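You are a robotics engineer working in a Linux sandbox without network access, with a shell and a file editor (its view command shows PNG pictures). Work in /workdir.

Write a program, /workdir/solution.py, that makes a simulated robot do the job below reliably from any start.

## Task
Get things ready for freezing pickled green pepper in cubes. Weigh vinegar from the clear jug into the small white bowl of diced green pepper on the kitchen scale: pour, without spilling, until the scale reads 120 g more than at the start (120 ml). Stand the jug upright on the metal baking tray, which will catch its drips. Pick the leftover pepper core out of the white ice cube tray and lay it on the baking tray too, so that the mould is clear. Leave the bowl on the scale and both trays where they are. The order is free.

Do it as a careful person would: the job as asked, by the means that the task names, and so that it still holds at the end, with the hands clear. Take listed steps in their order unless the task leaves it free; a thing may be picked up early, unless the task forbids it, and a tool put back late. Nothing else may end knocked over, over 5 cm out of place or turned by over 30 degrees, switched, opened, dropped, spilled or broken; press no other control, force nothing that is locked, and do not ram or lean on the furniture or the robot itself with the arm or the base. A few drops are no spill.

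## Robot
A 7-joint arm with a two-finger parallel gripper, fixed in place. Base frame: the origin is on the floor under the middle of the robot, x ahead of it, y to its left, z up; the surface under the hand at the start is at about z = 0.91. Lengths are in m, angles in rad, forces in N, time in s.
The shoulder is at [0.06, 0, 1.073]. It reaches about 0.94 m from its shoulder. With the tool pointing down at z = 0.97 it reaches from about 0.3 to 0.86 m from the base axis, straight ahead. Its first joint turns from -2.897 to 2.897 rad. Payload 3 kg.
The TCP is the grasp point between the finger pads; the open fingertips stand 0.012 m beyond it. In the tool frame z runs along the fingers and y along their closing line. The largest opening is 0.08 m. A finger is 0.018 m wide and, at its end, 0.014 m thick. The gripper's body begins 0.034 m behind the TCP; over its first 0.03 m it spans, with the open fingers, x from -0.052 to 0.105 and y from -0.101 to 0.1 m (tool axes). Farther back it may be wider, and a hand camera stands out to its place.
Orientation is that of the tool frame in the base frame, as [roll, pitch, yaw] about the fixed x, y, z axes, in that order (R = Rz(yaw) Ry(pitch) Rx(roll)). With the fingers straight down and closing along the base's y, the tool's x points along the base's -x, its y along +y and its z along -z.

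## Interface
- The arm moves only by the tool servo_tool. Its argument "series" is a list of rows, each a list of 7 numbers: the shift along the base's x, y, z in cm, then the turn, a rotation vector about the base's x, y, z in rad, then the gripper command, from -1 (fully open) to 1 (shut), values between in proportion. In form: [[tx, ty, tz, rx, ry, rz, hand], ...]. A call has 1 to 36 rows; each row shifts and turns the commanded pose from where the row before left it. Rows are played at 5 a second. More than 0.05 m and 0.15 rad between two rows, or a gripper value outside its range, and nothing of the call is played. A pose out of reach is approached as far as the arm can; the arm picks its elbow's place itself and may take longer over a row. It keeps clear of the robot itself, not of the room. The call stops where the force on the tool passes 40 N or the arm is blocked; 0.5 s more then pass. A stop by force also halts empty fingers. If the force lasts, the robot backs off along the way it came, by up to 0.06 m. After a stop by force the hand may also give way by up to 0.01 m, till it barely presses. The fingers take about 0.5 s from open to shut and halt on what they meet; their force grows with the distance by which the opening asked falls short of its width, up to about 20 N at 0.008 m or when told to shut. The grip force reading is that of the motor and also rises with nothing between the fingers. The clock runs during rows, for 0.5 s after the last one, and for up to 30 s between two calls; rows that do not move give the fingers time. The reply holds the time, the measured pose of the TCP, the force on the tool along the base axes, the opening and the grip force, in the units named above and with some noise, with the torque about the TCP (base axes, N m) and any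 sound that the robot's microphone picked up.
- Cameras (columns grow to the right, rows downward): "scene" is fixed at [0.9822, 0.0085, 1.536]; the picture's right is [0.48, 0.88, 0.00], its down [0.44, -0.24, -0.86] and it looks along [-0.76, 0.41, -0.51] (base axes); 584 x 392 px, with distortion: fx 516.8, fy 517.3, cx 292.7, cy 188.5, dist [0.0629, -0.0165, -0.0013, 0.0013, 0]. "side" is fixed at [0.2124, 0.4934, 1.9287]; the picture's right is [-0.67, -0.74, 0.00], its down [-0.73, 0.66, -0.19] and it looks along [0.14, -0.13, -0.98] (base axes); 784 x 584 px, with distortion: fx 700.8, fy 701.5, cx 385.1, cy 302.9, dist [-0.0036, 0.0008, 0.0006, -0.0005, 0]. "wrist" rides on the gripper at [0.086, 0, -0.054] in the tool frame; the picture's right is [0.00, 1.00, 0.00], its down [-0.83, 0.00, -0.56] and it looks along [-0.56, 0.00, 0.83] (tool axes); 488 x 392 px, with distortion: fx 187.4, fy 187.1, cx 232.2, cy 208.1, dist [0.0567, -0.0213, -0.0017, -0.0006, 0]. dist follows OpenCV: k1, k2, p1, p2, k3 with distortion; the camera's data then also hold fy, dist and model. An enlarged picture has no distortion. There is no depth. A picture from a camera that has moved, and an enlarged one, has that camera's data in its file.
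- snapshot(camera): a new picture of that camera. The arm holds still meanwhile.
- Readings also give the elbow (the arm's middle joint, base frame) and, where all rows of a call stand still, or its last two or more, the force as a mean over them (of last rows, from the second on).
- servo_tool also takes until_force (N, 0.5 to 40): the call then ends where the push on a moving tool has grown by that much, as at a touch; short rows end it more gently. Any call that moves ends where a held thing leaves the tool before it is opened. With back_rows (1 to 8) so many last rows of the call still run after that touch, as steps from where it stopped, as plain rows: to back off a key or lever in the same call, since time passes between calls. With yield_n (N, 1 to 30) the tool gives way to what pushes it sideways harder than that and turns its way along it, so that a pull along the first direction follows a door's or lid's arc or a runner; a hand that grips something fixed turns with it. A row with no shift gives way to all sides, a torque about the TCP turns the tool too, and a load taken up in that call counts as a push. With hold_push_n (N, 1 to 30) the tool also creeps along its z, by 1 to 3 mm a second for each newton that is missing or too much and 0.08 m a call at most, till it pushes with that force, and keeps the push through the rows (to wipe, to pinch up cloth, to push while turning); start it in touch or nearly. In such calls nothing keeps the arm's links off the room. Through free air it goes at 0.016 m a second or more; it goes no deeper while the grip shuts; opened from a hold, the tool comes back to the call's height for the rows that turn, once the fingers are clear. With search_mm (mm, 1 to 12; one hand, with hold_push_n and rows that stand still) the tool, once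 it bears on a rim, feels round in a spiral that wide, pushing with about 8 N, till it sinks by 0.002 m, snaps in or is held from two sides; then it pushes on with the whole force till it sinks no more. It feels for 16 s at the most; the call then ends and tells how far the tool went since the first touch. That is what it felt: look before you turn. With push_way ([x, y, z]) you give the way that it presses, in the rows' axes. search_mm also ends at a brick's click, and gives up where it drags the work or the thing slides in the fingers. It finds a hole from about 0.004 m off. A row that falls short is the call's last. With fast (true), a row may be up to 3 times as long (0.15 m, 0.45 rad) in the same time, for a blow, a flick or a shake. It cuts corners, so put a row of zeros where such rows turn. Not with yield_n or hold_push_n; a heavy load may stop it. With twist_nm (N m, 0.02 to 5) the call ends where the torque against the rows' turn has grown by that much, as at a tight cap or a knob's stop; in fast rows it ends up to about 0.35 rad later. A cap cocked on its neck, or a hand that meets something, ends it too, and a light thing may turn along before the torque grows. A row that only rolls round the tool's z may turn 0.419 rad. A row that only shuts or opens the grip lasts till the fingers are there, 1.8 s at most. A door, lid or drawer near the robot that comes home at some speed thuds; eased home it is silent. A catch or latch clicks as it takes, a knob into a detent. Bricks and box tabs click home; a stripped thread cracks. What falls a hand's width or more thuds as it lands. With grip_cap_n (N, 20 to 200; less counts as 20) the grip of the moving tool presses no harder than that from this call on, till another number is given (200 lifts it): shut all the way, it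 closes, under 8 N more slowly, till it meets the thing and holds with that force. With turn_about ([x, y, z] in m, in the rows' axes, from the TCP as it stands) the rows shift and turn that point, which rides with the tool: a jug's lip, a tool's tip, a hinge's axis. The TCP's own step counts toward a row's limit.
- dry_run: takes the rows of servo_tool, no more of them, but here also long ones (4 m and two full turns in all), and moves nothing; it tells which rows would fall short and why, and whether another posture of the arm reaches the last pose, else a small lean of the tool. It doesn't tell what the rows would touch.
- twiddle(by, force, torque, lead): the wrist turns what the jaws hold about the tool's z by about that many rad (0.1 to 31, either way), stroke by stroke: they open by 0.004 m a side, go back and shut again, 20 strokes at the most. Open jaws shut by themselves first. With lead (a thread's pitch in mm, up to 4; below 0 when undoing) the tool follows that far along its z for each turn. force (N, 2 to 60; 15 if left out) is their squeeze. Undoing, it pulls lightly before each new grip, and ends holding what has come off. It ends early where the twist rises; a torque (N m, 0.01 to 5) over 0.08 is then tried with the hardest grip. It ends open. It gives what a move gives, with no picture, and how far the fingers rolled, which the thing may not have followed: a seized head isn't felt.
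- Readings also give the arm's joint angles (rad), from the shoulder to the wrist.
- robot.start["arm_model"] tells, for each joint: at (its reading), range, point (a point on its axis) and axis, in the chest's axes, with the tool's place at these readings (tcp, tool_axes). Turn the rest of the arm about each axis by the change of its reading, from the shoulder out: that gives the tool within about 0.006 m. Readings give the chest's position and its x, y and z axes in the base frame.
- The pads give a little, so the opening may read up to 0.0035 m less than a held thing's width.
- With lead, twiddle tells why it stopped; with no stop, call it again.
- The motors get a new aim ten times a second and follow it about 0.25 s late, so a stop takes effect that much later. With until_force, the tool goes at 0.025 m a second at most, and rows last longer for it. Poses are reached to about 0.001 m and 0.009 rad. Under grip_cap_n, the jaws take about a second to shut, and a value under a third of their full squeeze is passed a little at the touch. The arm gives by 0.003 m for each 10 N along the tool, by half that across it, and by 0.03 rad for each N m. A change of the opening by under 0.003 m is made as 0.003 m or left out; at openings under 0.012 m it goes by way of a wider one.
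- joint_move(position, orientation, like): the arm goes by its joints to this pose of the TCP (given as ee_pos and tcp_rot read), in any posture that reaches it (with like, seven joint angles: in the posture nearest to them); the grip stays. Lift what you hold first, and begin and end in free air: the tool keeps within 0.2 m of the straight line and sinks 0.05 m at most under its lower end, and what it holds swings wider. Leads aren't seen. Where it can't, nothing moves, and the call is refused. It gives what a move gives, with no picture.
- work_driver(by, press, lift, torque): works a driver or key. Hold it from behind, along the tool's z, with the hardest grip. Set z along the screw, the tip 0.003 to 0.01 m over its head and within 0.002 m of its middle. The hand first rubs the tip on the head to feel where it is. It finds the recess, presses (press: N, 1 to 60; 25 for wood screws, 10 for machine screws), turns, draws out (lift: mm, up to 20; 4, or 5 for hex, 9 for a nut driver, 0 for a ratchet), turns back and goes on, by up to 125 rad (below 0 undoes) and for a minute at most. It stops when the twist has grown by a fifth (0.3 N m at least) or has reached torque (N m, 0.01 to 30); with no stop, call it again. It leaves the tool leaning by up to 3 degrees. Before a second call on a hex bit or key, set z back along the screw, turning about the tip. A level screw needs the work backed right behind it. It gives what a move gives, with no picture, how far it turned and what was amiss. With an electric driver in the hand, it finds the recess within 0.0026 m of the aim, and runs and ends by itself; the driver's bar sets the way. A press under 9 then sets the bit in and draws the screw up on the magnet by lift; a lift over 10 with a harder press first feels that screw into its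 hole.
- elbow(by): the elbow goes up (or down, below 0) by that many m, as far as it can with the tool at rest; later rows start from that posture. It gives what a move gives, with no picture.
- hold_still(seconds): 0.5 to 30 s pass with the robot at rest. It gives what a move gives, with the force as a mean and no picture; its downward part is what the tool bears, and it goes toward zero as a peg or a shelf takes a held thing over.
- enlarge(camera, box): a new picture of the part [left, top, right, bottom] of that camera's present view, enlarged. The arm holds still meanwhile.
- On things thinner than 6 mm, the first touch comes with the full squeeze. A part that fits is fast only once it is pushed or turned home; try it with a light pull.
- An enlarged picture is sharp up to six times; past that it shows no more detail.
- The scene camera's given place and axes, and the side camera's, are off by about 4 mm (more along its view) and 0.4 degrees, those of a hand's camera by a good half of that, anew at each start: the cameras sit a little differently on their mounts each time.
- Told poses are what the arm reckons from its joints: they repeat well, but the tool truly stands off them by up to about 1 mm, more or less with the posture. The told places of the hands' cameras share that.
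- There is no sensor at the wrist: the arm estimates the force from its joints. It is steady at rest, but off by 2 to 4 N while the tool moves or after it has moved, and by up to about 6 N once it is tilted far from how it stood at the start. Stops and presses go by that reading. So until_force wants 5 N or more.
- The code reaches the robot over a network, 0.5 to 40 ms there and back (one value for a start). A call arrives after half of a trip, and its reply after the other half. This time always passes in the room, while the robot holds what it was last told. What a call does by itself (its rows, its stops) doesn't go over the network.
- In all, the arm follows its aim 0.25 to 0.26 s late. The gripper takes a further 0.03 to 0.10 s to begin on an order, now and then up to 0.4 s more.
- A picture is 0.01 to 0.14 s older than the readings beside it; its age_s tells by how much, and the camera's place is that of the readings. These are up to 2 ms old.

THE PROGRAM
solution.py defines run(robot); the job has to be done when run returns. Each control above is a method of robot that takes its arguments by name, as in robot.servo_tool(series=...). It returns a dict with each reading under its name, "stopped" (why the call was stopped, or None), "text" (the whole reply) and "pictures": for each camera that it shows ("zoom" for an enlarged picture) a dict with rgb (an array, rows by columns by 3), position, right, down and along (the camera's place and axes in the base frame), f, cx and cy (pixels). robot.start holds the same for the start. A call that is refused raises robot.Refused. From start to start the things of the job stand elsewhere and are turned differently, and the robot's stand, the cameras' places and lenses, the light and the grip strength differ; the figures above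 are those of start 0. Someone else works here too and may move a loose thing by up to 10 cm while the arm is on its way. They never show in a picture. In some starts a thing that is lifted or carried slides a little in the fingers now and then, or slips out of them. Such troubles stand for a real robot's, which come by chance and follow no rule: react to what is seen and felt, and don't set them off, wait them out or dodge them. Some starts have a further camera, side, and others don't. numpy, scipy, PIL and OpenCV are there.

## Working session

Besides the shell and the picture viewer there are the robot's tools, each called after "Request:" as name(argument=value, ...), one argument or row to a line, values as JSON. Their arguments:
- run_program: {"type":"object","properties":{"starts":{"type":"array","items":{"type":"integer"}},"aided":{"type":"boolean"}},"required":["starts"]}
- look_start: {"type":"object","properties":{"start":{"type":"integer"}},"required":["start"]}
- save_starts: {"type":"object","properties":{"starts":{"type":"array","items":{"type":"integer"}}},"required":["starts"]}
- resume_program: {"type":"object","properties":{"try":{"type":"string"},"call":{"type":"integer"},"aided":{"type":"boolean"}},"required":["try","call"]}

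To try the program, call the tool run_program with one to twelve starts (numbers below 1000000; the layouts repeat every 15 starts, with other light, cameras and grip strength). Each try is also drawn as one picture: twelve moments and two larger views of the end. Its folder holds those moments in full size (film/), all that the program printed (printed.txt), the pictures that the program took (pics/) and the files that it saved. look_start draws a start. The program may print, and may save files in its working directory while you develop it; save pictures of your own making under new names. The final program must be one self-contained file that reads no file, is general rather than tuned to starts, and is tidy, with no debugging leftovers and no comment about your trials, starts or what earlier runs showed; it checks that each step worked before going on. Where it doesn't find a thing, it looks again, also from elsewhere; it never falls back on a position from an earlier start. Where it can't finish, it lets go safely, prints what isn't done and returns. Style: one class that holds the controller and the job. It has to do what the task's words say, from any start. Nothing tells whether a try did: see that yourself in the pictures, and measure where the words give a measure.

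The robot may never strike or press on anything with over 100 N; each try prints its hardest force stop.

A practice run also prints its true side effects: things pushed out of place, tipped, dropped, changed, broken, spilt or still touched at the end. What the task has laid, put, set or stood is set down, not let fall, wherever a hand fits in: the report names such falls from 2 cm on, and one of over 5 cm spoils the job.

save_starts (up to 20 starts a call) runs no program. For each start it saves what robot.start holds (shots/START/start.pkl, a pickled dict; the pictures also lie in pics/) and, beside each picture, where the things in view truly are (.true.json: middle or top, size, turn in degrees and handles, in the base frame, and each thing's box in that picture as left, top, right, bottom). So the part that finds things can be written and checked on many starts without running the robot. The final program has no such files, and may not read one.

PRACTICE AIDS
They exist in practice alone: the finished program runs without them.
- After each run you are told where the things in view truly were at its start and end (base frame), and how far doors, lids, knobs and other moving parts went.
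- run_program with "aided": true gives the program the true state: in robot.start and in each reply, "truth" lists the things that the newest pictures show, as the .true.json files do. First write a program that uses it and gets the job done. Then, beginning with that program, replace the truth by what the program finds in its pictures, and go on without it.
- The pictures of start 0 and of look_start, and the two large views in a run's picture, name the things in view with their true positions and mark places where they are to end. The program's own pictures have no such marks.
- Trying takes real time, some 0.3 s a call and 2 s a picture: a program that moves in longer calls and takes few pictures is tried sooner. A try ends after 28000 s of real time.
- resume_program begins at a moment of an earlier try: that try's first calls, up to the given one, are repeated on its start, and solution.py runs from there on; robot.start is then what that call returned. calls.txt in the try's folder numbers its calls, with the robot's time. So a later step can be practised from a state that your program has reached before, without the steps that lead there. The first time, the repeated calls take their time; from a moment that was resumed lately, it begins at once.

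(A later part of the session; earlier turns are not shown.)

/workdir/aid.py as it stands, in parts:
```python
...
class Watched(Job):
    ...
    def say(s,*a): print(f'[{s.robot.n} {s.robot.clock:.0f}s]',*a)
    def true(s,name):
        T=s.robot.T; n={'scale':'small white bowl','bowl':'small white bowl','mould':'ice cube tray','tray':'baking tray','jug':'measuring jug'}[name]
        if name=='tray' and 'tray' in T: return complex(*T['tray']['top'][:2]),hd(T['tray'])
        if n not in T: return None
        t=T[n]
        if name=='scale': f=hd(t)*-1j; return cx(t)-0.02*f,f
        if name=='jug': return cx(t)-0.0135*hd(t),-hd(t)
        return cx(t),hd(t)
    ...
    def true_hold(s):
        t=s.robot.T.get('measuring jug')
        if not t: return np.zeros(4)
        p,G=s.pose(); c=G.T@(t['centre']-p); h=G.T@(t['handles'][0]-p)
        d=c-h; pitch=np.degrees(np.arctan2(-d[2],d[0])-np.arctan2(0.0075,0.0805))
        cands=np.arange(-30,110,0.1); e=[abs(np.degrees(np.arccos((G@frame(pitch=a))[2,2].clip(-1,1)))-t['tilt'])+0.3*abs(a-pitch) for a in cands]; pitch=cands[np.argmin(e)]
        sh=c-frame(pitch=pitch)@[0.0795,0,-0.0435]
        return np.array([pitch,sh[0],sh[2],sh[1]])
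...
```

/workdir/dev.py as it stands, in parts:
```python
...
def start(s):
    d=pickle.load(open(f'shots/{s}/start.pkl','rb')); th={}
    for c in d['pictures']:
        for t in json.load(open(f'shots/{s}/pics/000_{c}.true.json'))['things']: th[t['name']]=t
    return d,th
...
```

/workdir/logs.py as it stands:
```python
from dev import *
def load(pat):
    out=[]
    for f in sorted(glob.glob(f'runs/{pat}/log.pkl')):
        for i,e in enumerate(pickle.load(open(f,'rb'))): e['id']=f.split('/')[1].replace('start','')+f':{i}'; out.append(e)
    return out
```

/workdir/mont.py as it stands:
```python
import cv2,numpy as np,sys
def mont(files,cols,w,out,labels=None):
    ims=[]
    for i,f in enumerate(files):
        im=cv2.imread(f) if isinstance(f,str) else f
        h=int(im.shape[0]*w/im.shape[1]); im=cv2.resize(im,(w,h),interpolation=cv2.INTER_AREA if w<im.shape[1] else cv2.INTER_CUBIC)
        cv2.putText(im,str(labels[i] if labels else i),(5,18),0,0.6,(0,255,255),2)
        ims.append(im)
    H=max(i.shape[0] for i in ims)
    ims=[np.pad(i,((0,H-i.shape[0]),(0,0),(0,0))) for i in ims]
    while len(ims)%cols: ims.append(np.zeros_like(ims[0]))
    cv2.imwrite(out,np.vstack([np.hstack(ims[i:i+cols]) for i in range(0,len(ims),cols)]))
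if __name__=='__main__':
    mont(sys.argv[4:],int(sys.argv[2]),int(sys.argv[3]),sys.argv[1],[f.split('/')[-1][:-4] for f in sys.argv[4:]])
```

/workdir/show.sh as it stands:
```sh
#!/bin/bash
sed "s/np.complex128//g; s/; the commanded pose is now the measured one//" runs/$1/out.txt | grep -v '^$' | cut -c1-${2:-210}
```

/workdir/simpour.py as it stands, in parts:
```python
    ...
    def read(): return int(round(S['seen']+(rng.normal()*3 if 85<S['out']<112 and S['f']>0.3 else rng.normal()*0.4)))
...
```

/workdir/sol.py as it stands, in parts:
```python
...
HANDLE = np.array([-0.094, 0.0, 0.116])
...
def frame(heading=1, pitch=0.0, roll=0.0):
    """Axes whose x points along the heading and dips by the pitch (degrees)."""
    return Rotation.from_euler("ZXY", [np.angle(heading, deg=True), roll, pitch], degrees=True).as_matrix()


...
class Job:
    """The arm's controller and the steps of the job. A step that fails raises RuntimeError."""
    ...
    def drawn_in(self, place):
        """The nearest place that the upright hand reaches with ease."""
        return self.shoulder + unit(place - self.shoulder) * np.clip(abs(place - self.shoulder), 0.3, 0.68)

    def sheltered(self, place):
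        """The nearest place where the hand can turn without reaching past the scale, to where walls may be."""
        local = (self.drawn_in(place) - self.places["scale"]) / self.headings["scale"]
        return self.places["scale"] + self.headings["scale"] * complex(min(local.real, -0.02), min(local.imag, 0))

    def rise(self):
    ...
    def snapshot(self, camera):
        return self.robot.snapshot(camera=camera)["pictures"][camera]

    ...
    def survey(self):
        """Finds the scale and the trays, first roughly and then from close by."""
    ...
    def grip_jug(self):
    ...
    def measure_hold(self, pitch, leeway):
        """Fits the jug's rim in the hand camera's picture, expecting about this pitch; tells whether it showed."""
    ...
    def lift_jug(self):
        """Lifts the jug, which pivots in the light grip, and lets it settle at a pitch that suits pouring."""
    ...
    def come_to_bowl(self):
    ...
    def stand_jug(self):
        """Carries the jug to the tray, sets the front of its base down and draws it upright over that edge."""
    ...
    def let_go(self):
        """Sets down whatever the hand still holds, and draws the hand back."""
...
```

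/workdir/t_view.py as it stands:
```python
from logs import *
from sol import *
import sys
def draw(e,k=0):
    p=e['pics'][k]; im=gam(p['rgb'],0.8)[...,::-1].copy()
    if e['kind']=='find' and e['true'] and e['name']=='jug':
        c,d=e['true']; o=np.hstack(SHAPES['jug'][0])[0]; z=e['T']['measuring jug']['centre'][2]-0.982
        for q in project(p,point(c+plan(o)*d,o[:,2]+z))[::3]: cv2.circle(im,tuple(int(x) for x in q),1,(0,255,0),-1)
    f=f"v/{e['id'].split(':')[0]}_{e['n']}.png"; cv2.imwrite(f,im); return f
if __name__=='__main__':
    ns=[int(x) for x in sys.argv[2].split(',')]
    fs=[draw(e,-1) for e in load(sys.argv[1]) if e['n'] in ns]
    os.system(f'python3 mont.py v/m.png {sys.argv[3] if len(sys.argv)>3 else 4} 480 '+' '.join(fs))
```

```bash
cd /workdir && for d in runs/02[012]_*; do echo "== $d"; grep -o '\[[0-9]* [0-9]*s\]  hold.*' $d/out.txt | sed 's/hold True//' | cut -c1-120; done
```

```text
== runs/020_start9
== runs/021_start1
[62 74s]   exp 67.0 got [64.6, -3.7, -3.4, 0.0] true [65.0, -6.1, 0.4, -0.3] w 0.022
[64 75s]   exp 71.0 got [78.2, -1.9, 1.1, 0.4] true [77.8, -6.8, 1.4, -0.4] w 0.022
[69 80s]   exp 78.2 got [79.7, -1.5, 1.5, 1.1] true [78.4, -7.0, 1.0, 0.2] w 0.022
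[88 88s]   exp 79.7 got [79.6, -1.4, 1.5, 0.4] true [78.6, -7.0, 1.3, -1.2] w 0.022
[105 95s]   exp 79.6 got [79.6, -1.4, 1.1, 0.7] true [78.6, -7.1, 1.0, -0.3] w 0.022
[117 100s]   exp 79.6 got [79.5, -1.5, 1.1, 0.4] true [78.9, -6.1, 0.3, -0.3] w 0.022
[155 123s]   exp 79.5 got [78.3, -5.4, -2.6, 0.5] true [78.8, -7.0, 0.9, 0.0] w 0.022
== runs/021_start10
[102 126s]   exp 67.0 got [69.7, 4.1, -1.1, 0.8] true [69.0, 1.8, -4.7, -0.9] w 0.0218
[107 131s]   exp 69.7 got [70.2, 3.6, -2.3, 0.5] true [69.8, 2.9, -4.0, -0.2] w 0.0218
[126 139s]   exp 70.2 got [69.9, 3.5, -3.0, 0.5] true [69.6, 2.0, -4.6, -1.2] w 0.0218
[143 146s]   exp 69.9 got [69.8, 3.8, -3.4, 0.9] true [70.0, 2.7, -3.9, -0.7] w 0.0218
[159 154s]   exp 69.8 got [70.2, 4.5, -2.3, 1.6] true [69.9, 2.3, -4.2, -1.0] w 0.0218
[204 180s]   exp 70.2 got [70.4, 3.9, -1.1, 0.9] true [70.5, 3.1, -4.8, -0.7] w 0.0218
[377 370s]   exp 67.0 got [55.6, 1.1, 0.4, 0.8] true [56.0, 0.2, -2.2, -0.3] w 0.0221
[379 372s]   exp 67.6 got [72.3, 0.4, -0.4, 1.1] true [72.7, -0.1, -2.9, -0.8] w 0.0221
[387 379s]   exp 72.3 got [78.3, -0.5, -1.5, 0.8] true [78.2, -2.3, -3.8, -0.4] w 0.0218
== runs/021_start11
[56 75s]   exp 67.0 got [71.8, -1.5, -4.5, -2.3] true [70.8, -1.5, -2.7, -0.8] w 0.022
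[61 80s]   exp 71.8 got [72.7, -0.5, -3.4, -1.8] true [70.7, -2.6, -2.8, -0.7] w 0.022
[80 88s]   exp 72.7 got [72.2, -1.4, -5.6, -1.4] true [70.6, -3.1, -3.5, -0.6] w 0.022
[97 94s]   exp 72.2 got [72.2, -1.4, -5.3, -2.1] true [70.7, -2.7, -2.8, -0.9] w 0.022
[109 99s]   exp 72.2 got [72.2, -1.4, -5.3, -2.1] true [71.4, -1.8, -3.8, -0.7] w 0.022
[146 122s]   exp 72.2 got [83.8, -2.1, -6.8, -4.1] true [71.1, -1.1, -3.1, -0.9] w 0.022
== runs/021_start9
[59 75s]   exp 67.0 got [67.4, 0.8, -5.6, 3.0] true [67.3, -1.1, -1.6, -0.4] w 0.022
[64 81s]   exp 67.4 got [71.0, 4.2, -0.8, 1.8] true [69.7, -1.2, -2.3, -0.6] w 0.0218
[83 89s]   exp 71.0 got [70.1, 2.9, -3.4, 1.4] true [69.8, -0.9, -1.8, -0.9] w 0.0218
[100 95s]   exp 70.1 got [70.3, 3.4, -3.0, 1.3] true [69.4, -1.1, -1.9, -1.1] w 0.0218
[114 102s]   exp 70.3 got [70.0, 2.8, -4.1, 0.9] true [69.5, -0.7, -2.4, -0.5] w 0.0218
[147 124s]   exp 70.0 got [69.4, 0.0, -6.4, 0.1] true [69.2, -2.3, -2.4, -0.4] w 0.0218
== runs/022_start10
[75 95s]   exp 67.0 got [63.4, -3.0, -1.5, 1.9] true [64.2, -2.7, -2.7, -0.6] w 0.0218
[77 97s]   exp 71.0 got [74.7, -3.8, -1.5, 0.4] true [74.5, -4.8, -2.0, -1.0] w 0.0218
[82 103s]   exp 74.7 got [75.7, -2.6, -0.0, 0.4] true [74.9, -4.5, -2.7, -0.1] w 0.0218
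[101 111s]   exp 75.7 got [77.7, -4.5, -3.8, 2.0] true [76.9, -7.5, -6.8, -0.0] w 0.0218
[118 117s]   exp 77.7 got [77.7, -4.5, -3.8, 1.6] true [77.0, -7.0, -6.5, -0.5] w 0.0218
[126 121s]   exp 77.7 got [77.6, -4.4, -4.1, 2.0] true [77.3, -6.9, -6.2, 0.0] w 0.0218
[161 145s]   exp 77.6 got [79.8, -5.9, -4.9, 1.2] true [79.6, -7.8, -7.9, -0.0] w 0.0218
== runs/022_start12
[59 77s]   exp 67.0 got [68.2, -1.1, 0.4, -0.8] true [67.1, -1.0, -2.7, -0.6] w 0.0219
[64 82s]   exp 68.2 got [72.3, -5.4, -6.0, 0.1] true [71.5, -4.2, -4.5, 0.0] w 0.0219
[83 89s]   exp 72.3 got [73.3, -2.4, -4.5, 0.1] true [71.8, -4.0, -6.7, 0.3] w 0.0219
[100 95s]   exp 73.3 got [72.8, -3.3, -6.4, 0.9] true [71.7, -3.7, -6.3, 0.4] w 0.0219
[112 100s]   exp 72.8 got [73.3, -2.6, -4.9, 0.1] true [72.4, -2.6, -6.4, 0.4] w 0.0219
[152 125s]   exp 73.3 got [76.7, -9.0, -14.6, -0.2] true [77.2, -5.3, -12.6, 0.0] w 0.0219
== runs/022_start13
[60 76s]   exp 67.0 got [66.9, -0.8, -1.9, -2.6] true [65.1, -4.0, -2.4, 0.1] w 0.0219
[65 82s]   exp 66.9 got [66.9, -1.6, -4.5, -2.5] true [65.9, -3.2, -2.1, -0.6] w 0.0219
[84 89s]   exp 66.9 got [67.2, -0.4, -3.8, -2.1] true [65.9, -2.9, -2.5, -0.6] w 0.0219
[101 95s]   exp 67.2 got [67.1, -1.0, -4.1, -2.1] true [65.5, -3.7, -1.6, -0.5] w 0.0219
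[115 101s]   exp 67.1 got [66.8, -1.3, -4.9, -2.5] true [66.0, -3.0, -1.7, -0.6] w 0.0219
[145 120s]   exp 66.8 got [67.0, -1.8, -3.0, -2.5] true [66.5, -2.5, -2.3, -0.1] w 0.0219
== runs/022_start14
[78 96s]   exp 67.0 got [67.2, -10.5, 2.6, 3.0] true [63.1, -13.2, -7.0, 0.1] w 0.022
[83 101s]   exp 67.2 got [65.3, -15.5, -6.4, 0.4] true [63.2, -14.3, -6.3, 0.2] w 0.022
[102 110s]   exp 65.3 got [64.8, -15.4, -7.5, 0.0] true [64.0, -12.6, -6.3, -0.6] w 0.022
[119 116s]   exp 64.8 got [65.1, -15.5, -7.5, 0.0] true [63.8, -14.2, -6.5, -0.5] w 0.022
[129 121s]   exp 65.1 got [64.6, -16.1, -8.6, 0.0] true [63.6, -13.5, -6.7, -0.4] w 0.022
[138 132s]   exp 64.6 got [64.8, -16.1, -7.5, 0.0] true [63.5, -13.8, -7.0, -0.4] w 0.022
== runs/022_start15
== runs/022_start16
[60 72s]   exp 67.0 got [60.4, 2.3, -0.8, 0.4] true [60.2, -1.1, -3.9, 0.2] w 0.022
[62 74s]   exp 71.0 got [67.6, 2.3, -2.6, 0.8] true [67.4, -0.2, -3.9, 0.8] w 0.022
[67 80s]   exp 67.6 got [68.6, 3.8, -1.1, 0.8] true [67.8, -0.4, -3.7, 0.6] w 0.022
[86 87s]   exp 68.6 got [67.3, 1.8, -3.8, 1.5] true [67.7, -0.2, -4.3, 0.2] w 0.022
[103 94s]   exp 67.3 got [68.1, 3.3, -1.1, 0.2] true [67.8, 0.6, -3.3, 0.1] w 0.022
[117 101s]   exp 68.1 got [67.2, 1.5, -1.1, 0.6] true [67.5, -0.2, -4.0, 0.4] w 0.022
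[137 117s]   exp 67.2 got [68.2, 2.9, -1.9, 0.2] true [67.4, -0.8, -3.7, 0.6] w 0.022
== runs/022_start17
[58 71s]   exp 67.0 got [66.7, 1.1, -5.2, 3.8] true [66.9, -0.7, -2.8, -0.1] w 0.022
[63 76s]   exp 66.7 got [69.0, 4.6, -0.4, 3.4] true [67.7, -0.5, -3.6, 0.2] w 0.022
[82 84s]   exp 69.0 got [68.3, 4.1, -2.3, 2.6] true [67.1, -0.6, -3.3, -0.3] w 0.022
[99 90s]   exp 68.3 got [68.0, 3.9, -2.6, 2.6] true [66.9, -0.8, -3.3, -0.3] w 0.022
[111 95s]   exp 68.0 got [67.9, 3.6, -3.0, 3.0] true [67.2, -1.1, -2.9, -0.2] w 0.022
[153 120s]   exp 67.9 got [67.1, 0.9, -2.6, 2.3] true [67.4, -0.8, -3.5, -0.7] w 0.022
== runs/022_start18
[77 90s]   exp 67.0 got [65.2, 4.1, -3.0, 2.3] true [64.7, 3.4, -5.9, -0.3] w 0.0221
[79 91s]   exp 71.0 got [76.4, 3.0, -5.3, 3.0] true [76.0, 2.5, -6.3, -0.2] w 0.0218
[84 96s]   exp 76.4 got [82.7, 2.0, -11.6, 2.6] true [82.7, 1.6, -12.5, 0.4] w 0.0218
[103 103s]   exp 82.7 got [82.9, 2.4, -10.9, 2.6] true [82.3, 1.0, -12.1, -0.1] w 0.0218
[120 109s]   exp 82.9 got [82.4, 1.1, -13.9, 2.3] true [82.5, 1.1, -12.6, -0.6] w 0.0218
[136 115s]   exp 82.4 got [82.3, 1.0, -13.5, 2.5] true [82.8, 1.7, -12.4, 0.5] w 0.0218
[233 204s]   exp 67.0 got [55.7, 3.4, -0.8, 1.9] true [56.0, 5.0, -3.2, -0.1] w 0.0218
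[235 206s]   exp 67.7 got [66.4, 4.5, -0.8, 1.5] true [65.8, 3.8, -4.0, -0.8] w 0.0221
[242 214s]   exp 66.4 got [74.4, 5.4, -2.6, 2.3] true [73.1, 3.2, -5.8, -0.5] w 0.0218grep: runs/020_start9/out.txt: No such file or directory
```

```bash
cd /workdir && ./show.sh 022_start14 200 | tail -75; ./show.sh 022_start15 260
```

```text
[62 72s]  vinegar True 6
[63 72s]  match jug 0.12 [(0.72, 5, 1), (0.72, 5, 1), (0.21, 103, 158)]
[68 78s]  match jug 0.012 [(0.4, 4, 0)]
[71 83s] lift_jug p [0.3598, 0.6434, 1.0256] w 0.022 g 18.3 F [2.2, 1.4, -0.2]
[78 96s]  hold True exp 67.0 got [67.2, -10.5, 2.6, 3.0] true [63.1, -13.2, -7.0, 0.1] w 0.022
[79 97s] come_to_bowl p [0.2894, 0.5905, 1.1428] w 0.022 g 25.9 F [-0.4, 1.3, -6.0]
[80 97s]  match bowl 0.12 [(0.42, 12, 0), (0.27, 28, 0), (0.14, 65, 0)]
[83 101s]  hold True exp 67.2 got [65.3, -15.5, -6.4, 0.4] true [63.2, -14.3, -6.3, 0.2] w 0.022
[84 101s]  match bowl 0.12 [(0.55, 7, 0), (0.12, 76, 0), (0.12, 41, 0)]
[85 103s] pour_portion p [0.2128, 0.7065, 1.1767] w 0.022 g 25.4 F [1.2, 2.3, -5.8]
52.0:69 54.0:69 56.0:69 58.0:69 60.0:69 62.0:69 64.0:78 64.7:96 [102 110s]  hold True exp 65.3 got [64.8, -15.4, -7.5, 0.0] true [64.0, -12.6, -6.3, -0.6] w 0.022
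64.1:109 64.0:115 64.1:119 64.5:121 65.1:126 65.7:131 66.2:138 66.7:144 [119 116s]  hold True exp 64.8 got [65.1, -15.5, -7.5, 0.0] true [63.8, -14.2, -6.5, -0.5] w 0.022
67.4:151 67.8:163 
[124 119s] settle p [0.1817, 0.7136, 1.1863] w 0.022 g 25.8 F [0.8, -0.6, -4.5]
62.8:175 62.8:175 [129 121s]  hold True exp 65.1 got [64.6, -16.1, -8.6, 0.0] true [63.6, -13.5, -6.7, -0.4] w 0.022
[129 121s] TROUBLE RuntimeError('the jug is sliding out of the fingers') check_hold ['weigh_vinegar', 'pour', 'check_hold']
[129 121s] let_go p [0.1821, 0.7136, 1.1862] w 0.022 g 25.7 F [1.3, -0.4, -4.9]
[129 121s] stand_jug p [0.1821, 0.7136, 1.1862] w 0.022 g 25.7 F [1.3, -0.4, -4.9]
[133 127s]  match tray 0.12 [(0.41, 4, 0), (0.36, 5, 1), (0.18, 23, 0)]
[134 127s]  match tray 0.12 [(0.65, 10, 0), (0.65, 10, 0), (0.65, 10, 0)]
[135 127s]  core ((5+6j), 3) ([0.218, 0.46, 0.931], -97.0, 1) True
[138 132s]  hold True exp 64.6 got [64.8, -16.1, -7.5, 0.0] true [63.5, -13.8, -7.0, -0.4] w 0.022
[146 146s]  match scale 0.12 [(0.69, 4, 0), (0.69, 4, 0), (0.39, 41, -179)]
[146 146s] settle p [0.0935, 0.6608, 1.1899] w 0.0802 g 0.1 F [1.8, 1.6, -0.4]
62.5:175 62.5:175 
[150 149s] grip_jug p [0.0934, 0.661, 1.1893] w 0.0802 g 0.1 F [2.4, 1.6, -0.4]
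[152 152s]  vinegar True 1
[153 152s]  match jug 0.12 [(0.53, 5, 1), (0.53, 5, 1), (0.24, 34, 156)]
[156 152s]  bottle (0.073-0.352j)
[160 158s]  match jug 0.012 [(0.19, 4, 11)]
[160 158s] TROUBLE RuntimeError('the jug has moved') come_to_jug ['weigh_vinegar', 'f', 'grip_jug', 'come_to_jug']
[160 158s] let_go p [0.4532, 0.4387, 1.1104] w 0.0521 g 0.0 F [-0.2, 1.3, 0.2]
[164 164s]  match scale 0.12 [(0.69, 4, 0), (0.69, 4, 0), (0.39, 41, 179)]
[164 164s] settle p [0.0923, 0.6614, 1.1905] w 0.0802 g 0.1 F [1.0, 0.4, -0.8]
62.5:175 62.5:175 
[168 166s] grip_jug p [0.0918, 0.6613, 1.1901] w 0.0802 g 0.1 F [0.7, 0.2, -0.7]
[170 169s]  vinegar True 5
[171 169s]  match jug 0.12 [(0.56, 5, 1), (0.56, 5, 1), (0.26, 31, 153)]
[174 169s]  bottle (0.074-0.352j)
[178 176s]  match jug 0.012 [(0.2, 4, 11)]
[178 176s] TROUBLE RuntimeError('the jug has moved') come_to_jug ['weigh_vinegar', 'f', 'grip_jug', 'come_to_jug']
[178 176s] let_go p [0.4533, 0.4384, 1.1094] w 0.0521 g 0.1 F [0.0, 1.6, 0.9]
[183 182s]  match scale 0.12 [(0.69, 4, 0), (0.69, 4, 0), (0.4, 41, 179)]
[183 182s] settle p [0.0928, 0.6614, 1.1893] w 0.0802 g 0.1 F [1.9, -0.3, -1.2]
62.5:175 62.5:175 
[187 184s] grip_jug p [0.0928, 0.6613, 1.1893] w 0.0802 g 0.0 F [2.0, -0.3, -1.2]
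[189 187s]  vinegar True 5
[190 187s]  match jug 0.12 [(0.56, 5, 1), (0.56, 5, 1), (0.25, 31, 153)]
[193 187s]  bottle (0.074-0.352j)
[198 194s]  match jug 0.012 [(0.18, 4, 11)]
[198 194s] TROUBLE RuntimeError('the jug has moved') come_to_jug ['weigh_vinegar', 'f', 'grip_jug', 'come_to_jug']
[198 194s] let_go p [0.4539, 0.4391, 1.1098] w 0.0521 g 0.0 F [0.0, 2.1, 0.8]
[203 200s]  match scale 0.12 [(0.69, 4, 0), (0.69, 4, 0), (0.4, 41, -180)]
[203 200s] settle p [0.0936, 0.6619, 1.1905] w 0.0802 g 0.0 F [1.5, -0.4, -1.1]
62.5:175 62.5:175 
[207 203s] grip_jug p [0.0936, 0.6618, 1.1903] w 0.0802 g 0.0 F [1.5, -0.5, -0.9]
[209 205s]  vinegar True 5
[210 205s]  match jug 0.12 [(0.55, 5, 1), (0.55, 5, 1), (0.26, 31, 153)]
[213 205s]  bottle (0.089-0.367j)
[217 212s]  match jug 0.012 [(0.22, 1, 15)]
[217 212s] TROUBLE RuntimeError('the jug has moved') come_to_jug ['weigh_vinegar', 'f', 'grip_jug', 'come_to_jug']
[217 212s] let_go p [0.4538, 0.4387, 1.1095] w 0.0521 g 0.1 F [2.1, 1.5, -1.6]
[221 218s]  match scale 0.12 [(0.69, 4, 0), (0.69, 4, 0), (0.4, 41, 180)]
[221 218s] settle p [0.0926, 0.6616, 1.1898] w 0.0802 g 0.0 F [1.7, 2.3, -0.9]
62.5:175 62.5:175 
[225 220s] grip_jug p [0.0928, 0.6613, 1.1896] w 0.0802 g 0.1 F [1.8, 2.7, -0.5]
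[228 224s]  vinegar True 5
[229 224s]  match jug 0.12 [(0.56, 5, 1), (0.56, 5, 1), (0.26, 30, 154)]
[232 224s]  bottle (0.074-0.351j)
[237 231s]  match jug 0.012 [(0.18, 4, 11)]
[237 231s] TROUBLE RuntimeError('the jug has moved') come_to_jug ['weigh_vinegar', 'f', 'grip_jug', 'come_to_jug']
[237 231s] let_go p [0.4541, 0.4385, 1.1101] w 0.0524 g 0.1 F [1.8, 0.2, -0.4]
Not done: weighing the vinegar and standing the jug on the baking tray (the jug has moved).
The scale reads 106 g more than at the start.
cpu 29.765263032 clock 232.5 calls 239 qmin [0.7, -0.31, -0.22, 1.13, -0.34, 0.69, -2.6] qmax [1.49, 0.58, 0.66, 2.46, 0.56, 1.66, 1.82]
[0 0s] survey p [0.0119, 0.3361, 1.2458] w 0.0801 g 0.0 F [0.0, 0.0, 0.0]
[0 0s]  match scale 0.85 [(0.55, 6, 0), (0.55, 6, 0), (0.42, 33, 180)]
[0 0s]  match scale 0.85 [(0.24, 310, 2), (0.24, 310, 2), (0.22, 357, -177)]
[0 0s]  match scale 0.85 [(0.79, 5, 0), (0.79, 5, 0), (0.51, 33, 180)]
[0 0s]  match tray 0.85 [(0.81, 2, 0), (0.81, 2, 0), (0.32, 393, 8)]
[0 0s]  match tray 0.85 [(0.84, 4, 0), (0.84, 4, 0), (0.51, 29, 1)]
[0 0s]  match tray 0.85 [(0.91, 3, 1), (0.91, 3, 1), (0.33, 505, -84)]
[0 0s]  match mould 0.85 [(0.65, 2, 0), (0.65, 2, 0), (0.29, 37, 0)]
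[0 0s]  match mould 0.85 [(0.8, 1, 0), (0.8, 1, 0), (0.48, 35, 0)]
[0 0s]  match mould 0.85 [(0.87, 4, 0), (0.87, 4, 0), (0.57, 38, 0)]
  ALARM 1 ["out of reach, approached as far as the arm can: row 1 (row 1: the arm would meet the robot's body; short by 0.023 m and 0.0 rad)"]
  !! 1 8.6 None ["out of reach, approached as far as the arm can: row 1 (row 1: the arm would meet the robot's body; short by 0.023 m and 0.0 rad)"] [0.0146, 0.3339, 1.249] [-1.1, -1.0, -0.5] [1.065, -0.771, 0.41, 2.232, 0.281, 1.632, 1.384]
[1 9s] TROUBLE RuntimeError('the arm fell short') play ['f', 'survey', 'lookouts', 'hover', 'travel', 'move', 'play']
[1 9s] let_go p [0.0146, 0.3339, 1.249] w 0.0801 g 0.1 F [-1.1, -1.0, -0.5]
Nothing is done: the arm fell short.
cpu 7.849841646 clock 9.5 calls 2 qmin [1.06, -0.77, 0.41, 2.23, 0.28, 1.63, 1.38] qmax [1.06, -0.77, 0.41, 2.23, 0.28, 1.63, 1.38]
```

```bash
cd /workdir && python3 t_view.py 022_start14 68,78,83,153,160,217 3
```

```text
(no output)
```

View /workdir/v/m.png

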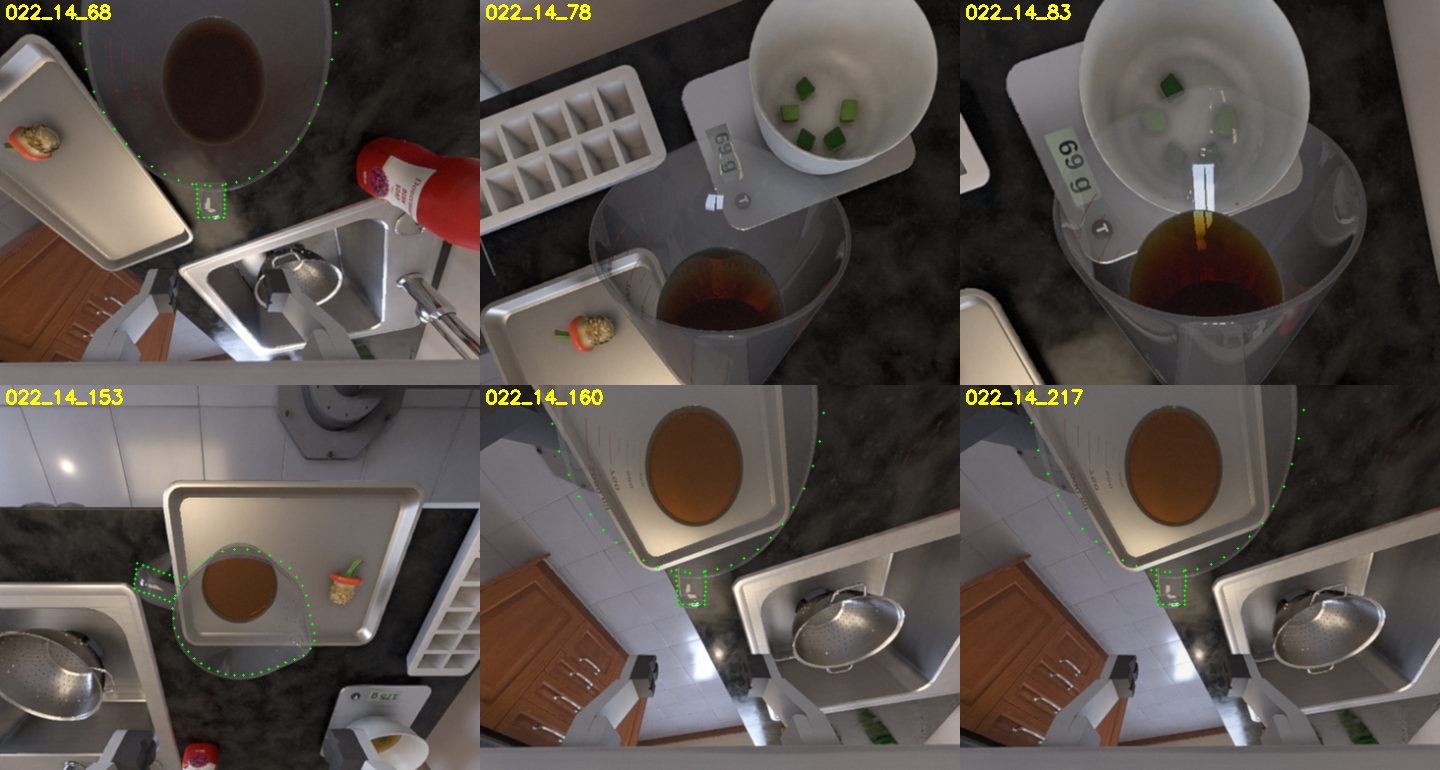

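```bash
cd /workdir && cat dev.py ik.py && python3 mont.py v/m.png 3 600 shots/15/pics/000_scene.png shots/15/pics/000_side.png shots/15/pics/000_wrist.png; python3 - <<'E'
from dev import *
import pickle,json
for s in range(30):
    st=pickle.load(open(f'shots/{s}/start.pkl','rb'))
    T={t['name']:t for f in glob.glob(f'shots/{s}/pics/*.true.json') for t in (lambda j: j if isinstance(j,list) else j.get('things',j))(json.load(open(f)))}
    b=T['small white bowl']; f=np.exp(1j*np.radians(b['yaw']))*-1j; o=complex(*b['centre'][:2])
    sh=complex(*st['chest position'][:2])+0.06; p=complex(*st['ee_pos'][:2])
    j=T.get('measuring jug')
    print(s,'sh',np.round((sh-o)/f,2),'tcp',np.round((p-o)/f,2),'r',round(abs(p-sh),2),'z',round(st['ee_pos'][2],2),'shz',round(st['chest position'][2],3),'q',np.round(st['joint angles'],2).tolist(),'jug r',j and round(abs(complex(*j['centre'][:2])-sh),2))
E
```

```text
import pickle,json,numpy as np,cv2,glob,os
from mont import mont
def project(p,X):
    d=np.asarray(X,float)-p['position']
    z=d@p['along']; z=np.where(z>1e-3,z,1e-3); x=d@p['right']/z; y=d@p['down']/z
    if 'dist' in p:
        k1,k2,p1,p2,k3=p['dist']; r=np.minimum(x*x+y*y,2.8); g=1+k1*r+k2*r*r+k3*r**3
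        x,y=x*g+2*p1*x*y+p2*(r+2*x*x),y*g+p1*(r+2*y*y)+2*p2*x*y
    return np.stack([p['cx']+p['f']*x,p['cy']+p.get('fy',p['f'])*y],-1)
def loadpic(f):
    f=f[:-4] if f.endswith('.png') else f
    p=json.load(open(f+'.json')); p={k:(np.array(v) if isinstance(v,list) else v) for k,v in p.items()}
    p['rgb']=cv2.imread(f+'.png')[...,::-1].copy(); return p
def start(s):
    d=pickle.load(open(f'shots/{s}/start.pkl','rb')); th={}
    for c in d['pictures']:
        for t in json.load(open(f'shots/{s}/pics/000_{c}.true.json'))['things']: th[t['name']]=t
    return d,th
def room(th):
    b=th['small white bowl']; a=np.radians(b['yaw']-90)
    return np.array([*b['centre'][:2],0]),np.array([[np.cos(a),-np.sin(a),0],[np.sin(a),np.cos(a),0],[0,0,1]])
def rect(p,o,R,ur,vr,z,res):
    u,v=np.meshgrid(np.arange(ur[0],ur[1],res),np.arange(vr[1],vr[0],-res))
    X=np.stack([u,v,np.full_like(u,z)],-1)@R.T+o
    q=project(p,X).astype(np.float32)
    return cv2.remap(p['rgb'],q[...,0],q[...,1],cv2.INTER_LINEAR)
def gam(im,g=0.6): return (255*(im/255.)**g).astype(np.uint8)
def planeview(p,o,a,b,ar,br,res,step=0.01,g=0.7):
    u,v=np.meshgrid(np.arange(ar[0],ar[1],res),np.arange(br[1],br[0],-res))
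    X=o+u[...,None]*a+v[...,None]*b
    q=project(p,X).astype(np.float32)
    im=gam(cv2.remap(p['rgb'],q[...,0],q[...,1],cv2.INTER_CUBIC),g)[...,::-1].copy(); ov=im.copy()
    if step:
      for k in range(int(ar[0]/step)-1,int(ar[1]/step)+1):
        x=int(round((k*step-ar[0])/res)); cv2.line(ov,(x,0),(x,3000),(0,255,0),1)
        if k%2==0: cv2.putText(im,str(int(round(k*step*1000))),(x-8,im.shape[0]-5),0,0.4,(0,255,255))
      for k in range(int(br[0]/step)-1,int(br[1]/step)+1):
        y=int(round((br[1]-k*step)/res)); cv2.line(ov,(0,y),(3000,y),(0,255,0),1)
        if k%2==0: cv2.putText(im,str(int(round(k*step*1000))),(0,y+4),0,0.4,(0,255,255))
    return cv2.addWeighted(im,0.8,ov,0.2,0)
from dev import *
from base import *
class Arm:
    def __init__(s,st):
        m=st['arm_model']; s.at=np.array(m['at']); s.lim=np.array(m['range']); o=np.array(st['chest position'])
        s.pt=np.array(m['point'])+o; s.ax=np.array(m['axis']); s.ax/=np.linalg.norm(s.ax,axis=1)[:,None]; s.tcp=np.array(m['tcp'])+o; s.R=np.array(m['tool_axes']).T
    def fk(s,q):
        Rs=Rot.from_rotvec(s.ax*(q-s.at)[:,None]).as_matrix()
        R=np.eye(3);t=np.zeros(3);P=[];A=[]
        for i in range(7):
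            P.append(R@s.pt[i]+t);A.append(R@s.ax[i]); t=t+R@(s.pt[i]-Rs[i]@s.pt[i]); R=R@Rs[i]
        return R@s.tcp+t,R@s.R,np.array(P),np.array(A)
    def ik(s,p,R,q,n=60,q3=None):
        q=np.array(q,float)
        for _ in range(n):
            t,M,P,A=s.fk(q); e=np.r_[p-t,0.3*Rot.from_matrix(R@M.T).as_rotvec()]
            J=np.vstack([np.cross(A,t-P).T,0.3*A.T])
            if q3 is not None: J=np.vstack([J,[0,0,0.1,0,0,0,0]]); e=np.r_[e,0.1*(q3-q[2])]
            d=J.T@np.linalg.solve(J@J.T+1e-4*np.eye(len(e)),e); q+=d*min(1,0.3/np.abs(d).max())
        return q,np.linalg.norm(e[:6])
if __name__=='__main__':
  for s in range(15):
    d,th=start(s);o,Rm=room(th);arm=Arm(d); ra=np.arctan2(Rm[1,0],Rm[0,0])
    j=th['measuring jug'];a=np.radians(j['yaw']);H=rz(a);g=np.array([*j['centre'][:2],0.91])+H@[0.0795,0,0.116]
    def sol(p,R):
        az=np.arctan2(p[1],p[0]-0.06); y=np.arctan2(R[1,0],R[0,0]); q7=(np.pi-(y-az)+3.93)%(2*np.pi)-3.93
        q,e=arm.ik(p,R,[az,0.3,0,1.6,0,1.2,q7],q3=0); return ('%5.2f %5.2f %5.2f %5.2f'%tuple(q[[3,4,5,6]]))+(' X' if e>1e-3 else '  ')
    out=f'{s:2d} grip {sol(g,rz(a)@DOWN)}'
    for al,roll in[(75,0),(80,10),(90,10),(90,15)]:
        F=rz(ra+np.radians(al)); R=F@rx(-np.radians(roll))@rz(np.pi)@DOWN
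        lip=np.array([*o[:2],1.025])+F@[-0.015,0.01,0]; P=lip-F@rx(-np.radians(roll))@[0.09,0,-0.143]
        out+=' | '+sol(P,R)
    print(out)
0 sh (-0.72-0.21j) tcp (-0.41-0.43j) r 0.38 z 1.29 shz 1.073 q [0.04, -0.52, 0.09, 2.02, 0.04, 1.64, 0.12] jug r 0.65
1 sh (-0.66-0.15j) tcp (-0.2+0.04j) r 0.5 z 1.26 shz 1.073 q [1.18, -0.18, 0.0, 1.8, 0.0, 1.53, 1.18] jug r 0.59
2 sh (-0.75-0.2j) tcp (-0.24-0.14j) r 0.52 z 1.27 shz 1.073 q [0.89, -0.11, 0.01, 1.69, 0.0, 1.56, 0.9] jug r 0.66
3 sh (-0.72-0.21j) tcp (-0.3+0.02j) r 0.48 z 1.28 shz 1.073 q [1.25, -0.23, 0.03, 1.8, 0.01, 1.57, 1.28] jug r 0.68
4 sh (-0.67-0.15j) tcp (-0.3+0.01j) r 0.41 z 1.24 shz 1.073 q [1.14, -0.46, 0.04, 2.12, 0.02, 1.48, 1.17] jug r 0.63
5 sh (-0.68-0.15j) tcp (-0.38-0.42j) r 0.4 z 1.23 shz 1.073 q [0.04, -0.49, 0.02, 2.15, 0.01, 1.49, 0.06] jug r 0.59
6 sh (-0.65-0.2j) tcp (-0.3-0.1j) r 0.36 z 1.23 shz 1.073 q [1.13, -0.62, -0.03, 2.26, -0.02, 1.5, 1.11] jug r 0.58
7 sh (-0.72-0.2j) tcp (-0.3-0.32j) r 0.43 z 1.28 shz 1.073 q [0.41, -0.37, 0.07, 1.92, 0.02, 1.6, 0.47] jug r 0.63
8 sh (-0.69-0.1j) tcp (-0.41+0.13j) r 0.37 z 1.3 shz 1.073 q [1.24, -0.55, 0.17, 2.0, 0.09, 1.68, 1.39] jug r 0.6
9 sh (-0.67-0.1j) tcp (-0.27-0.02j) r 0.4 z 1.28 shz 1.073 q [-0.44, -0.46, -0.12, 1.99, -0.05, 1.61, -0.55] jug r 0.62
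10 sh (-0.67-0.11j) tcp (-0.27-0.17j) r 0.41 z 1.3 shz 1.073 q [-0.04, -0.43, -0.08, 1.93, -0.03, 1.64, -0.12] jug r 0.64
11 sh (-0.64-0.16j) tcp (-0.24-0.03j) r 0.42 z 1.26 shz 1.073 q [0.23, -0.42, 0.08, 2.0, 0.03, 1.55, 0.29] jug r 0.58
12 sh (-0.74-0.15j) tcp (-0.29-0.3j) r 0.48 z 1.29 shz 1.073 q [0.42, -0.23, 0.05, 1.75, 0.01, 1.62, 0.47] jug r 0.71
13 sh (-0.69-0.1j) tcp (-0.39+0.15j) r 0.39 z 1.25 shz 1.073 q [1.16, -0.55, 0.24, 2.12, 0.13, 1.56, 1.37] jug r 0.61
14 sh (-0.78+0.03j) tcp (-0.3+0.07j) r 0.48 z 1.33 shz 1.073 q [1.06, -0.21, 0.49, 1.59, 0.1, 1.74, 1.57] jug r 0.74
15 sh (-0.72-0.21j) tcp (-0.51+0.07j) r 0.34 z 1.25 shz 1.073 q [1.06, -0.77, 0.42, 2.24, 0.28, 1.62, 1.39] jug r 0.65
16 sh (-0.66-0.15j) tcp (-0.17-0.13j) r 0.49 z 1.3 shz 1.073 q [0.79, -0.18, 0.03, 1.68, 0.01, 1.65, 0.83] jug r 0.59
17 sh (-0.75-0.2j) tcp (-0.24-0.18j) r 0.51 z 1.28 shz 1.073 q [0.82, -0.13, 0.01, 1.67, 0.0, 1.6, 0.83] jug r 0.66
18 sh (-0.72-0.21j) tcp (-0.29-0.27j) r 0.44 z 1.24 shz 1.073 q [0.58, -0.38, 0.05, 2.04, 0.02, 1.49, 0.62] jug r 0.68
19 sh (-0.67-0.15j) tcp (-0.23-0.23j) r 0.45 z 1.3 shz 1.073 q [0.55, -0.3, 0.05, 1.81, 0.01, 1.63, 0.6] jug r 0.63
20 sh (-0.68-0.15j) tcp (-0.37+0.13j) r 0.42 z 1.31 shz 1.073 q [1.18, -0.4, 0.24, 1.86, 0.09, 1.67, 1.42] jug r 0.59
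21 sh (-0.65-0.2j) tcp (-0.27-0.49j) r 0.47 z 1.26 shz 1.073 q [0.09, -0.26, 0.04, 1.87, 0.01, 1.53, 0.13] jug r 0.58
22 sh (-0.72-0.2j) tcp (-0.35+0.1j) r 0.48 z 1.23 shz 1.073 q [1.27, -0.27, 0.17, 1.96, 0.05, 1.44, 1.43] jug r 0.63
23 sh (-0.69-0.1j) tcp (-0.39-0.29j) r 0.36 z 1.29 shz 1.073 q [0.08, -0.6, 0.09, 2.08, 0.05, 1.66, 0.16] jug r 0.61
24 sh (-0.67-0.1j) tcp (-0.27-0.33j) r 0.46 z 1.28 shz 1.073 q [-1.27, -0.3, -0.04, 1.86, -0.01, 1.58, -1.31] jug r 0.62
25 sh (-0.67-0.11j) tcp (-0.31-0.26j) r 0.39 z 1.29 shz 1.073 q [-0.34, -0.49, -0.04, 2.0, -0.02, 1.63, -0.38] jug r 0.64
26 sh (-0.64-0.16j) tcp (-0.35+0.13j) r 0.41 z 1.3 shz 1.073 q [0.66, -0.43, 0.08, 1.92, 0.03, 1.65, 0.74] jug r 0.58
27 sh (-0.74-0.15j) tcp (-0.51-0.4j) r 0.34 z 1.27 shz 1.073 q [-0.02, -0.64, -0.01, 2.15, -0.0, 1.63, -0.02] jug r 0.71
28 sh (-0.68-0.1j) tcp (-0.18-0.1j) r 0.5 z 1.24 shz 1.073 q [0.77, -0.18, 0.02, 1.84, 0.0, 1.48, 0.78] jug r 0.61
29 sh (-0.78+0.03j) tcp (-0.36-0.25j) r 0.51 z 1.26 shz 1.073 q [0.98, -0.16, 0.0, 1.77, 0.0, 1.53, 0.99] jug r 0.74
```

View /workdir/v/m.png

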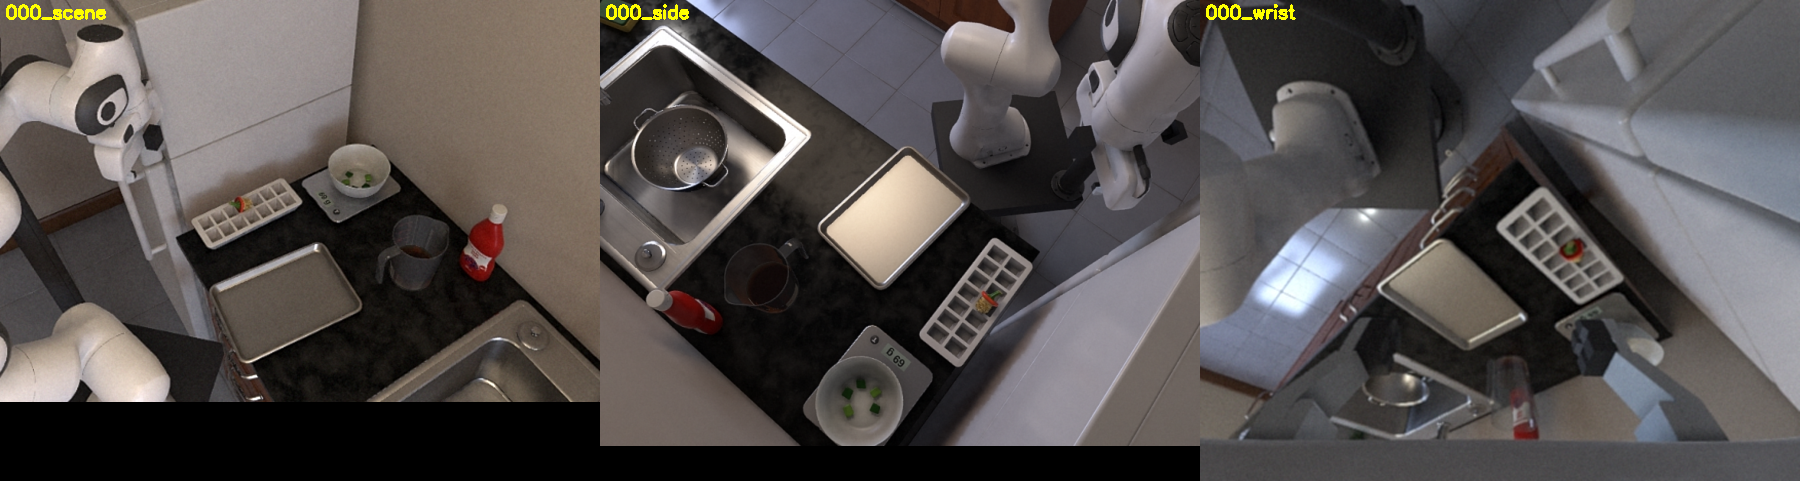

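```bash
cd /workdir && cp sol.py old/sol_ctx3.py
python3 - <<'E'
s=open('sol.py').read()
s=s.replace('''        """The nearest place where the hand can turn without reaching past the scale, to where walls may be."""
        local = (self.drawn_in(place) - self.places["scale"]) / self.headings["scale"]
        return self.places["scale"] + self.headings["scale"] * complex(min(local.real, -0.02), min(local.imag, 0))
''','''        """A place nearby where the hand can turn: clear of the robot, and not past the scale, where walls may be."""
        origin, facing = self.places["scale"], self.headings["scale"]
        local, shoulder = (self.drawn_in(place) - origin) / facing, (self.shoulder - origin) / facing
        side = min(local.imag, 0)
        nearest = shoulder.real + np.sqrt(max(0.4 ** 2 - (side - shoulder.imag) ** 2, 0))
        return origin + facing * complex(np.clip(local.real, nearest, -0.02), side)
''')
open('sol.py','w').write(s)
a=open('aid.py').read()
a=a.replace("sh=c-frame(pitch=pitch)@[0.0795,0,-0.0435]","sh=c-frame(pitch=pitch)@(np.array([-0.0145,0,0.0725])-HANDLE)")
open('aid.py','w').write(a)
E
cat > exp_grip.py <<'E'

def exp_run(s):
    s.survey()
    for gx,gz in GRIPS:
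        HANDLE[0],HANDLE[2]=gx,gz
        print('\n==== grip',gx,gz)
        try:
            s.grip_jug()
            s.robot.snapshot(camera='wrist'); print('gripped true',np.round(s.true_hold()*[1,1e3,1e3,1e3],1))
            s.lift_jug()
            s.come_to_bowl()
            s.measure_hold(s.hold[0],9)
            s.stand_jug()
        except RuntimeError as e:
            s.say('TROUBLE',e); s.let_go()
Watched.run=exp_run
_sw=Job.swing
def swing(s,*a,**k):
    _sw(s,*a,**k)
    if s.held=='jug': s.robot.snapshot(camera='wrist'); print('hang true',np.round(s.true_hold()*[1,1e3,1e3,1e3],1))
Watched.swing=swing
GRIPS=[(-0.086,0.120),(-0.082,0.122),(-0.078,0.122),(-0.084,0.117)]
E
cat sol.py aid.py exp_grip.py > solution.py
```

```text
(no output)
```

Request:
run_program(
  starts=[13,15],
  aided=true,
)

```text
start 13: the program ran to its end; ended at 131 s after 106 calls; force stops 0; side effects: spilled 13 ml or g; something was spilt; picture: runs/023_start13/film.png
truly, at the start (base frame, m): measuring jug middle [0.596, 0.296, 0.982], turned -148.0 degrees; small white bowl middle [0.472, 0.557, 0.961], turned 135.0 degrees; tray top [0.395, 0.182, 0.914], turned 135.0 degrees; red pepper core middle [0.198, 0.394, 0.958], turned -140.0 degrees; ice cube tray middle [0.218, 0.387, 0.926], turned -135.0 degrees; freezer door middle [-0.198, 0.62, 1.265], turned to 0.0 degrees (shut 0.0, open 112.0)
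truly, at the end (base frame, m): measuring jug middle [0.459, 0.105, 0.986], turned -60.0 degrees; small white bowl middle [0.472, 0.557, 0.961], turned 135.0 degrees; tray top [0.395, 0.182, 0.914], turned 135.0 degrees; red pepper core middle [0.198, 0.394, 0.958], turned -140.0 degrees; baking tray middle [0.395, 0.182, 0.919], turned 135.0 degrees; dish soap flip lid middle [0.783, 0.359, 1.129], turned to -0.0 degrees (shut 0.0, open 150.0)
truly, parts that move: freezer door turns from 0 (shut) to 112 (open) degrees: 0 at the start, 0 to 0 on the way, 0 at the end; kitchen scale tare button slides from 0 (shut) to 2 (open) mm: -0 at the start, -0 to -0 on the way, -0 at the end; dish soap flip lid turns from 0 (shut) to 150 (open) degrees: -0 at the start, -0 to -0 on the way, -0 at the end; tap spout turns from 0 (shut) to 60 (open) degrees: 0 at the start, 0 to 0 on the way, 0 at the end
[67 91s] TROUBLE the fingers missed the jug's handle
[85 109s] TROUBLE the fingers missed the jug's handle
[103 128s] TROUBLE the fingers missed the jug's handle

start 15: the program ran to its end; ended at 7 s after 1 calls; force stops 0; side effects: none; picture: runs/023_start15/film.png
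truly, at the start (base frame, m): measuring jug middle [0.576, 0.4, 0.982], turned -140.0 degrees; small white bowl middle [0.422, 0.653, 0.961], turned 135.0 degrees; tray top [0.315, 0.27, 0.914], turned 39.0 degrees; red pepper core middle [0.148, 0.489, 0.958], turned -140.0 degrees; ice cube tray middle [0.168, 0.483, 0.926], turned -135.0 degrees; freezer door middle [-0.233, 0.655, 1.265], turned to 0.0 degrees (shut 0.0, open 112.0)
truly, at the end (base frame, m): measuring jug middle [0.576, 0.4, 0.982], turned -140.0 degrees; small white bowl middle [0.422, 0.653, 0.961], turned 135.0 degrees; tray top [0.315, 0.27, 0.914], turned 39.0 degrees; red pepper core middle [0.148, 0.489, 0.958], turned -140.0 degrees; ice cube tray middle [0.168, 0.483, 0.926], turned -135.0 degrees; freezer door middle [-0.233, 0.655, 1.265], turned to 0.0 degrees (shut 0.0, open 112.0)
truly, parts that move: freezer door turns from 0 (shut) to 112 (open) degrees: 0 at the start, 0 to 0 on the way, 0 at the end
  ALARM 1 ["out of reach, approached as far as the arm can: row 1 (row 1: the arm would meet the robot's body; short by 0.028 m and 0.0 rad)"]
    raise RuntimeError("the arm fell short")
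RuntimeError: the arm fell short
```

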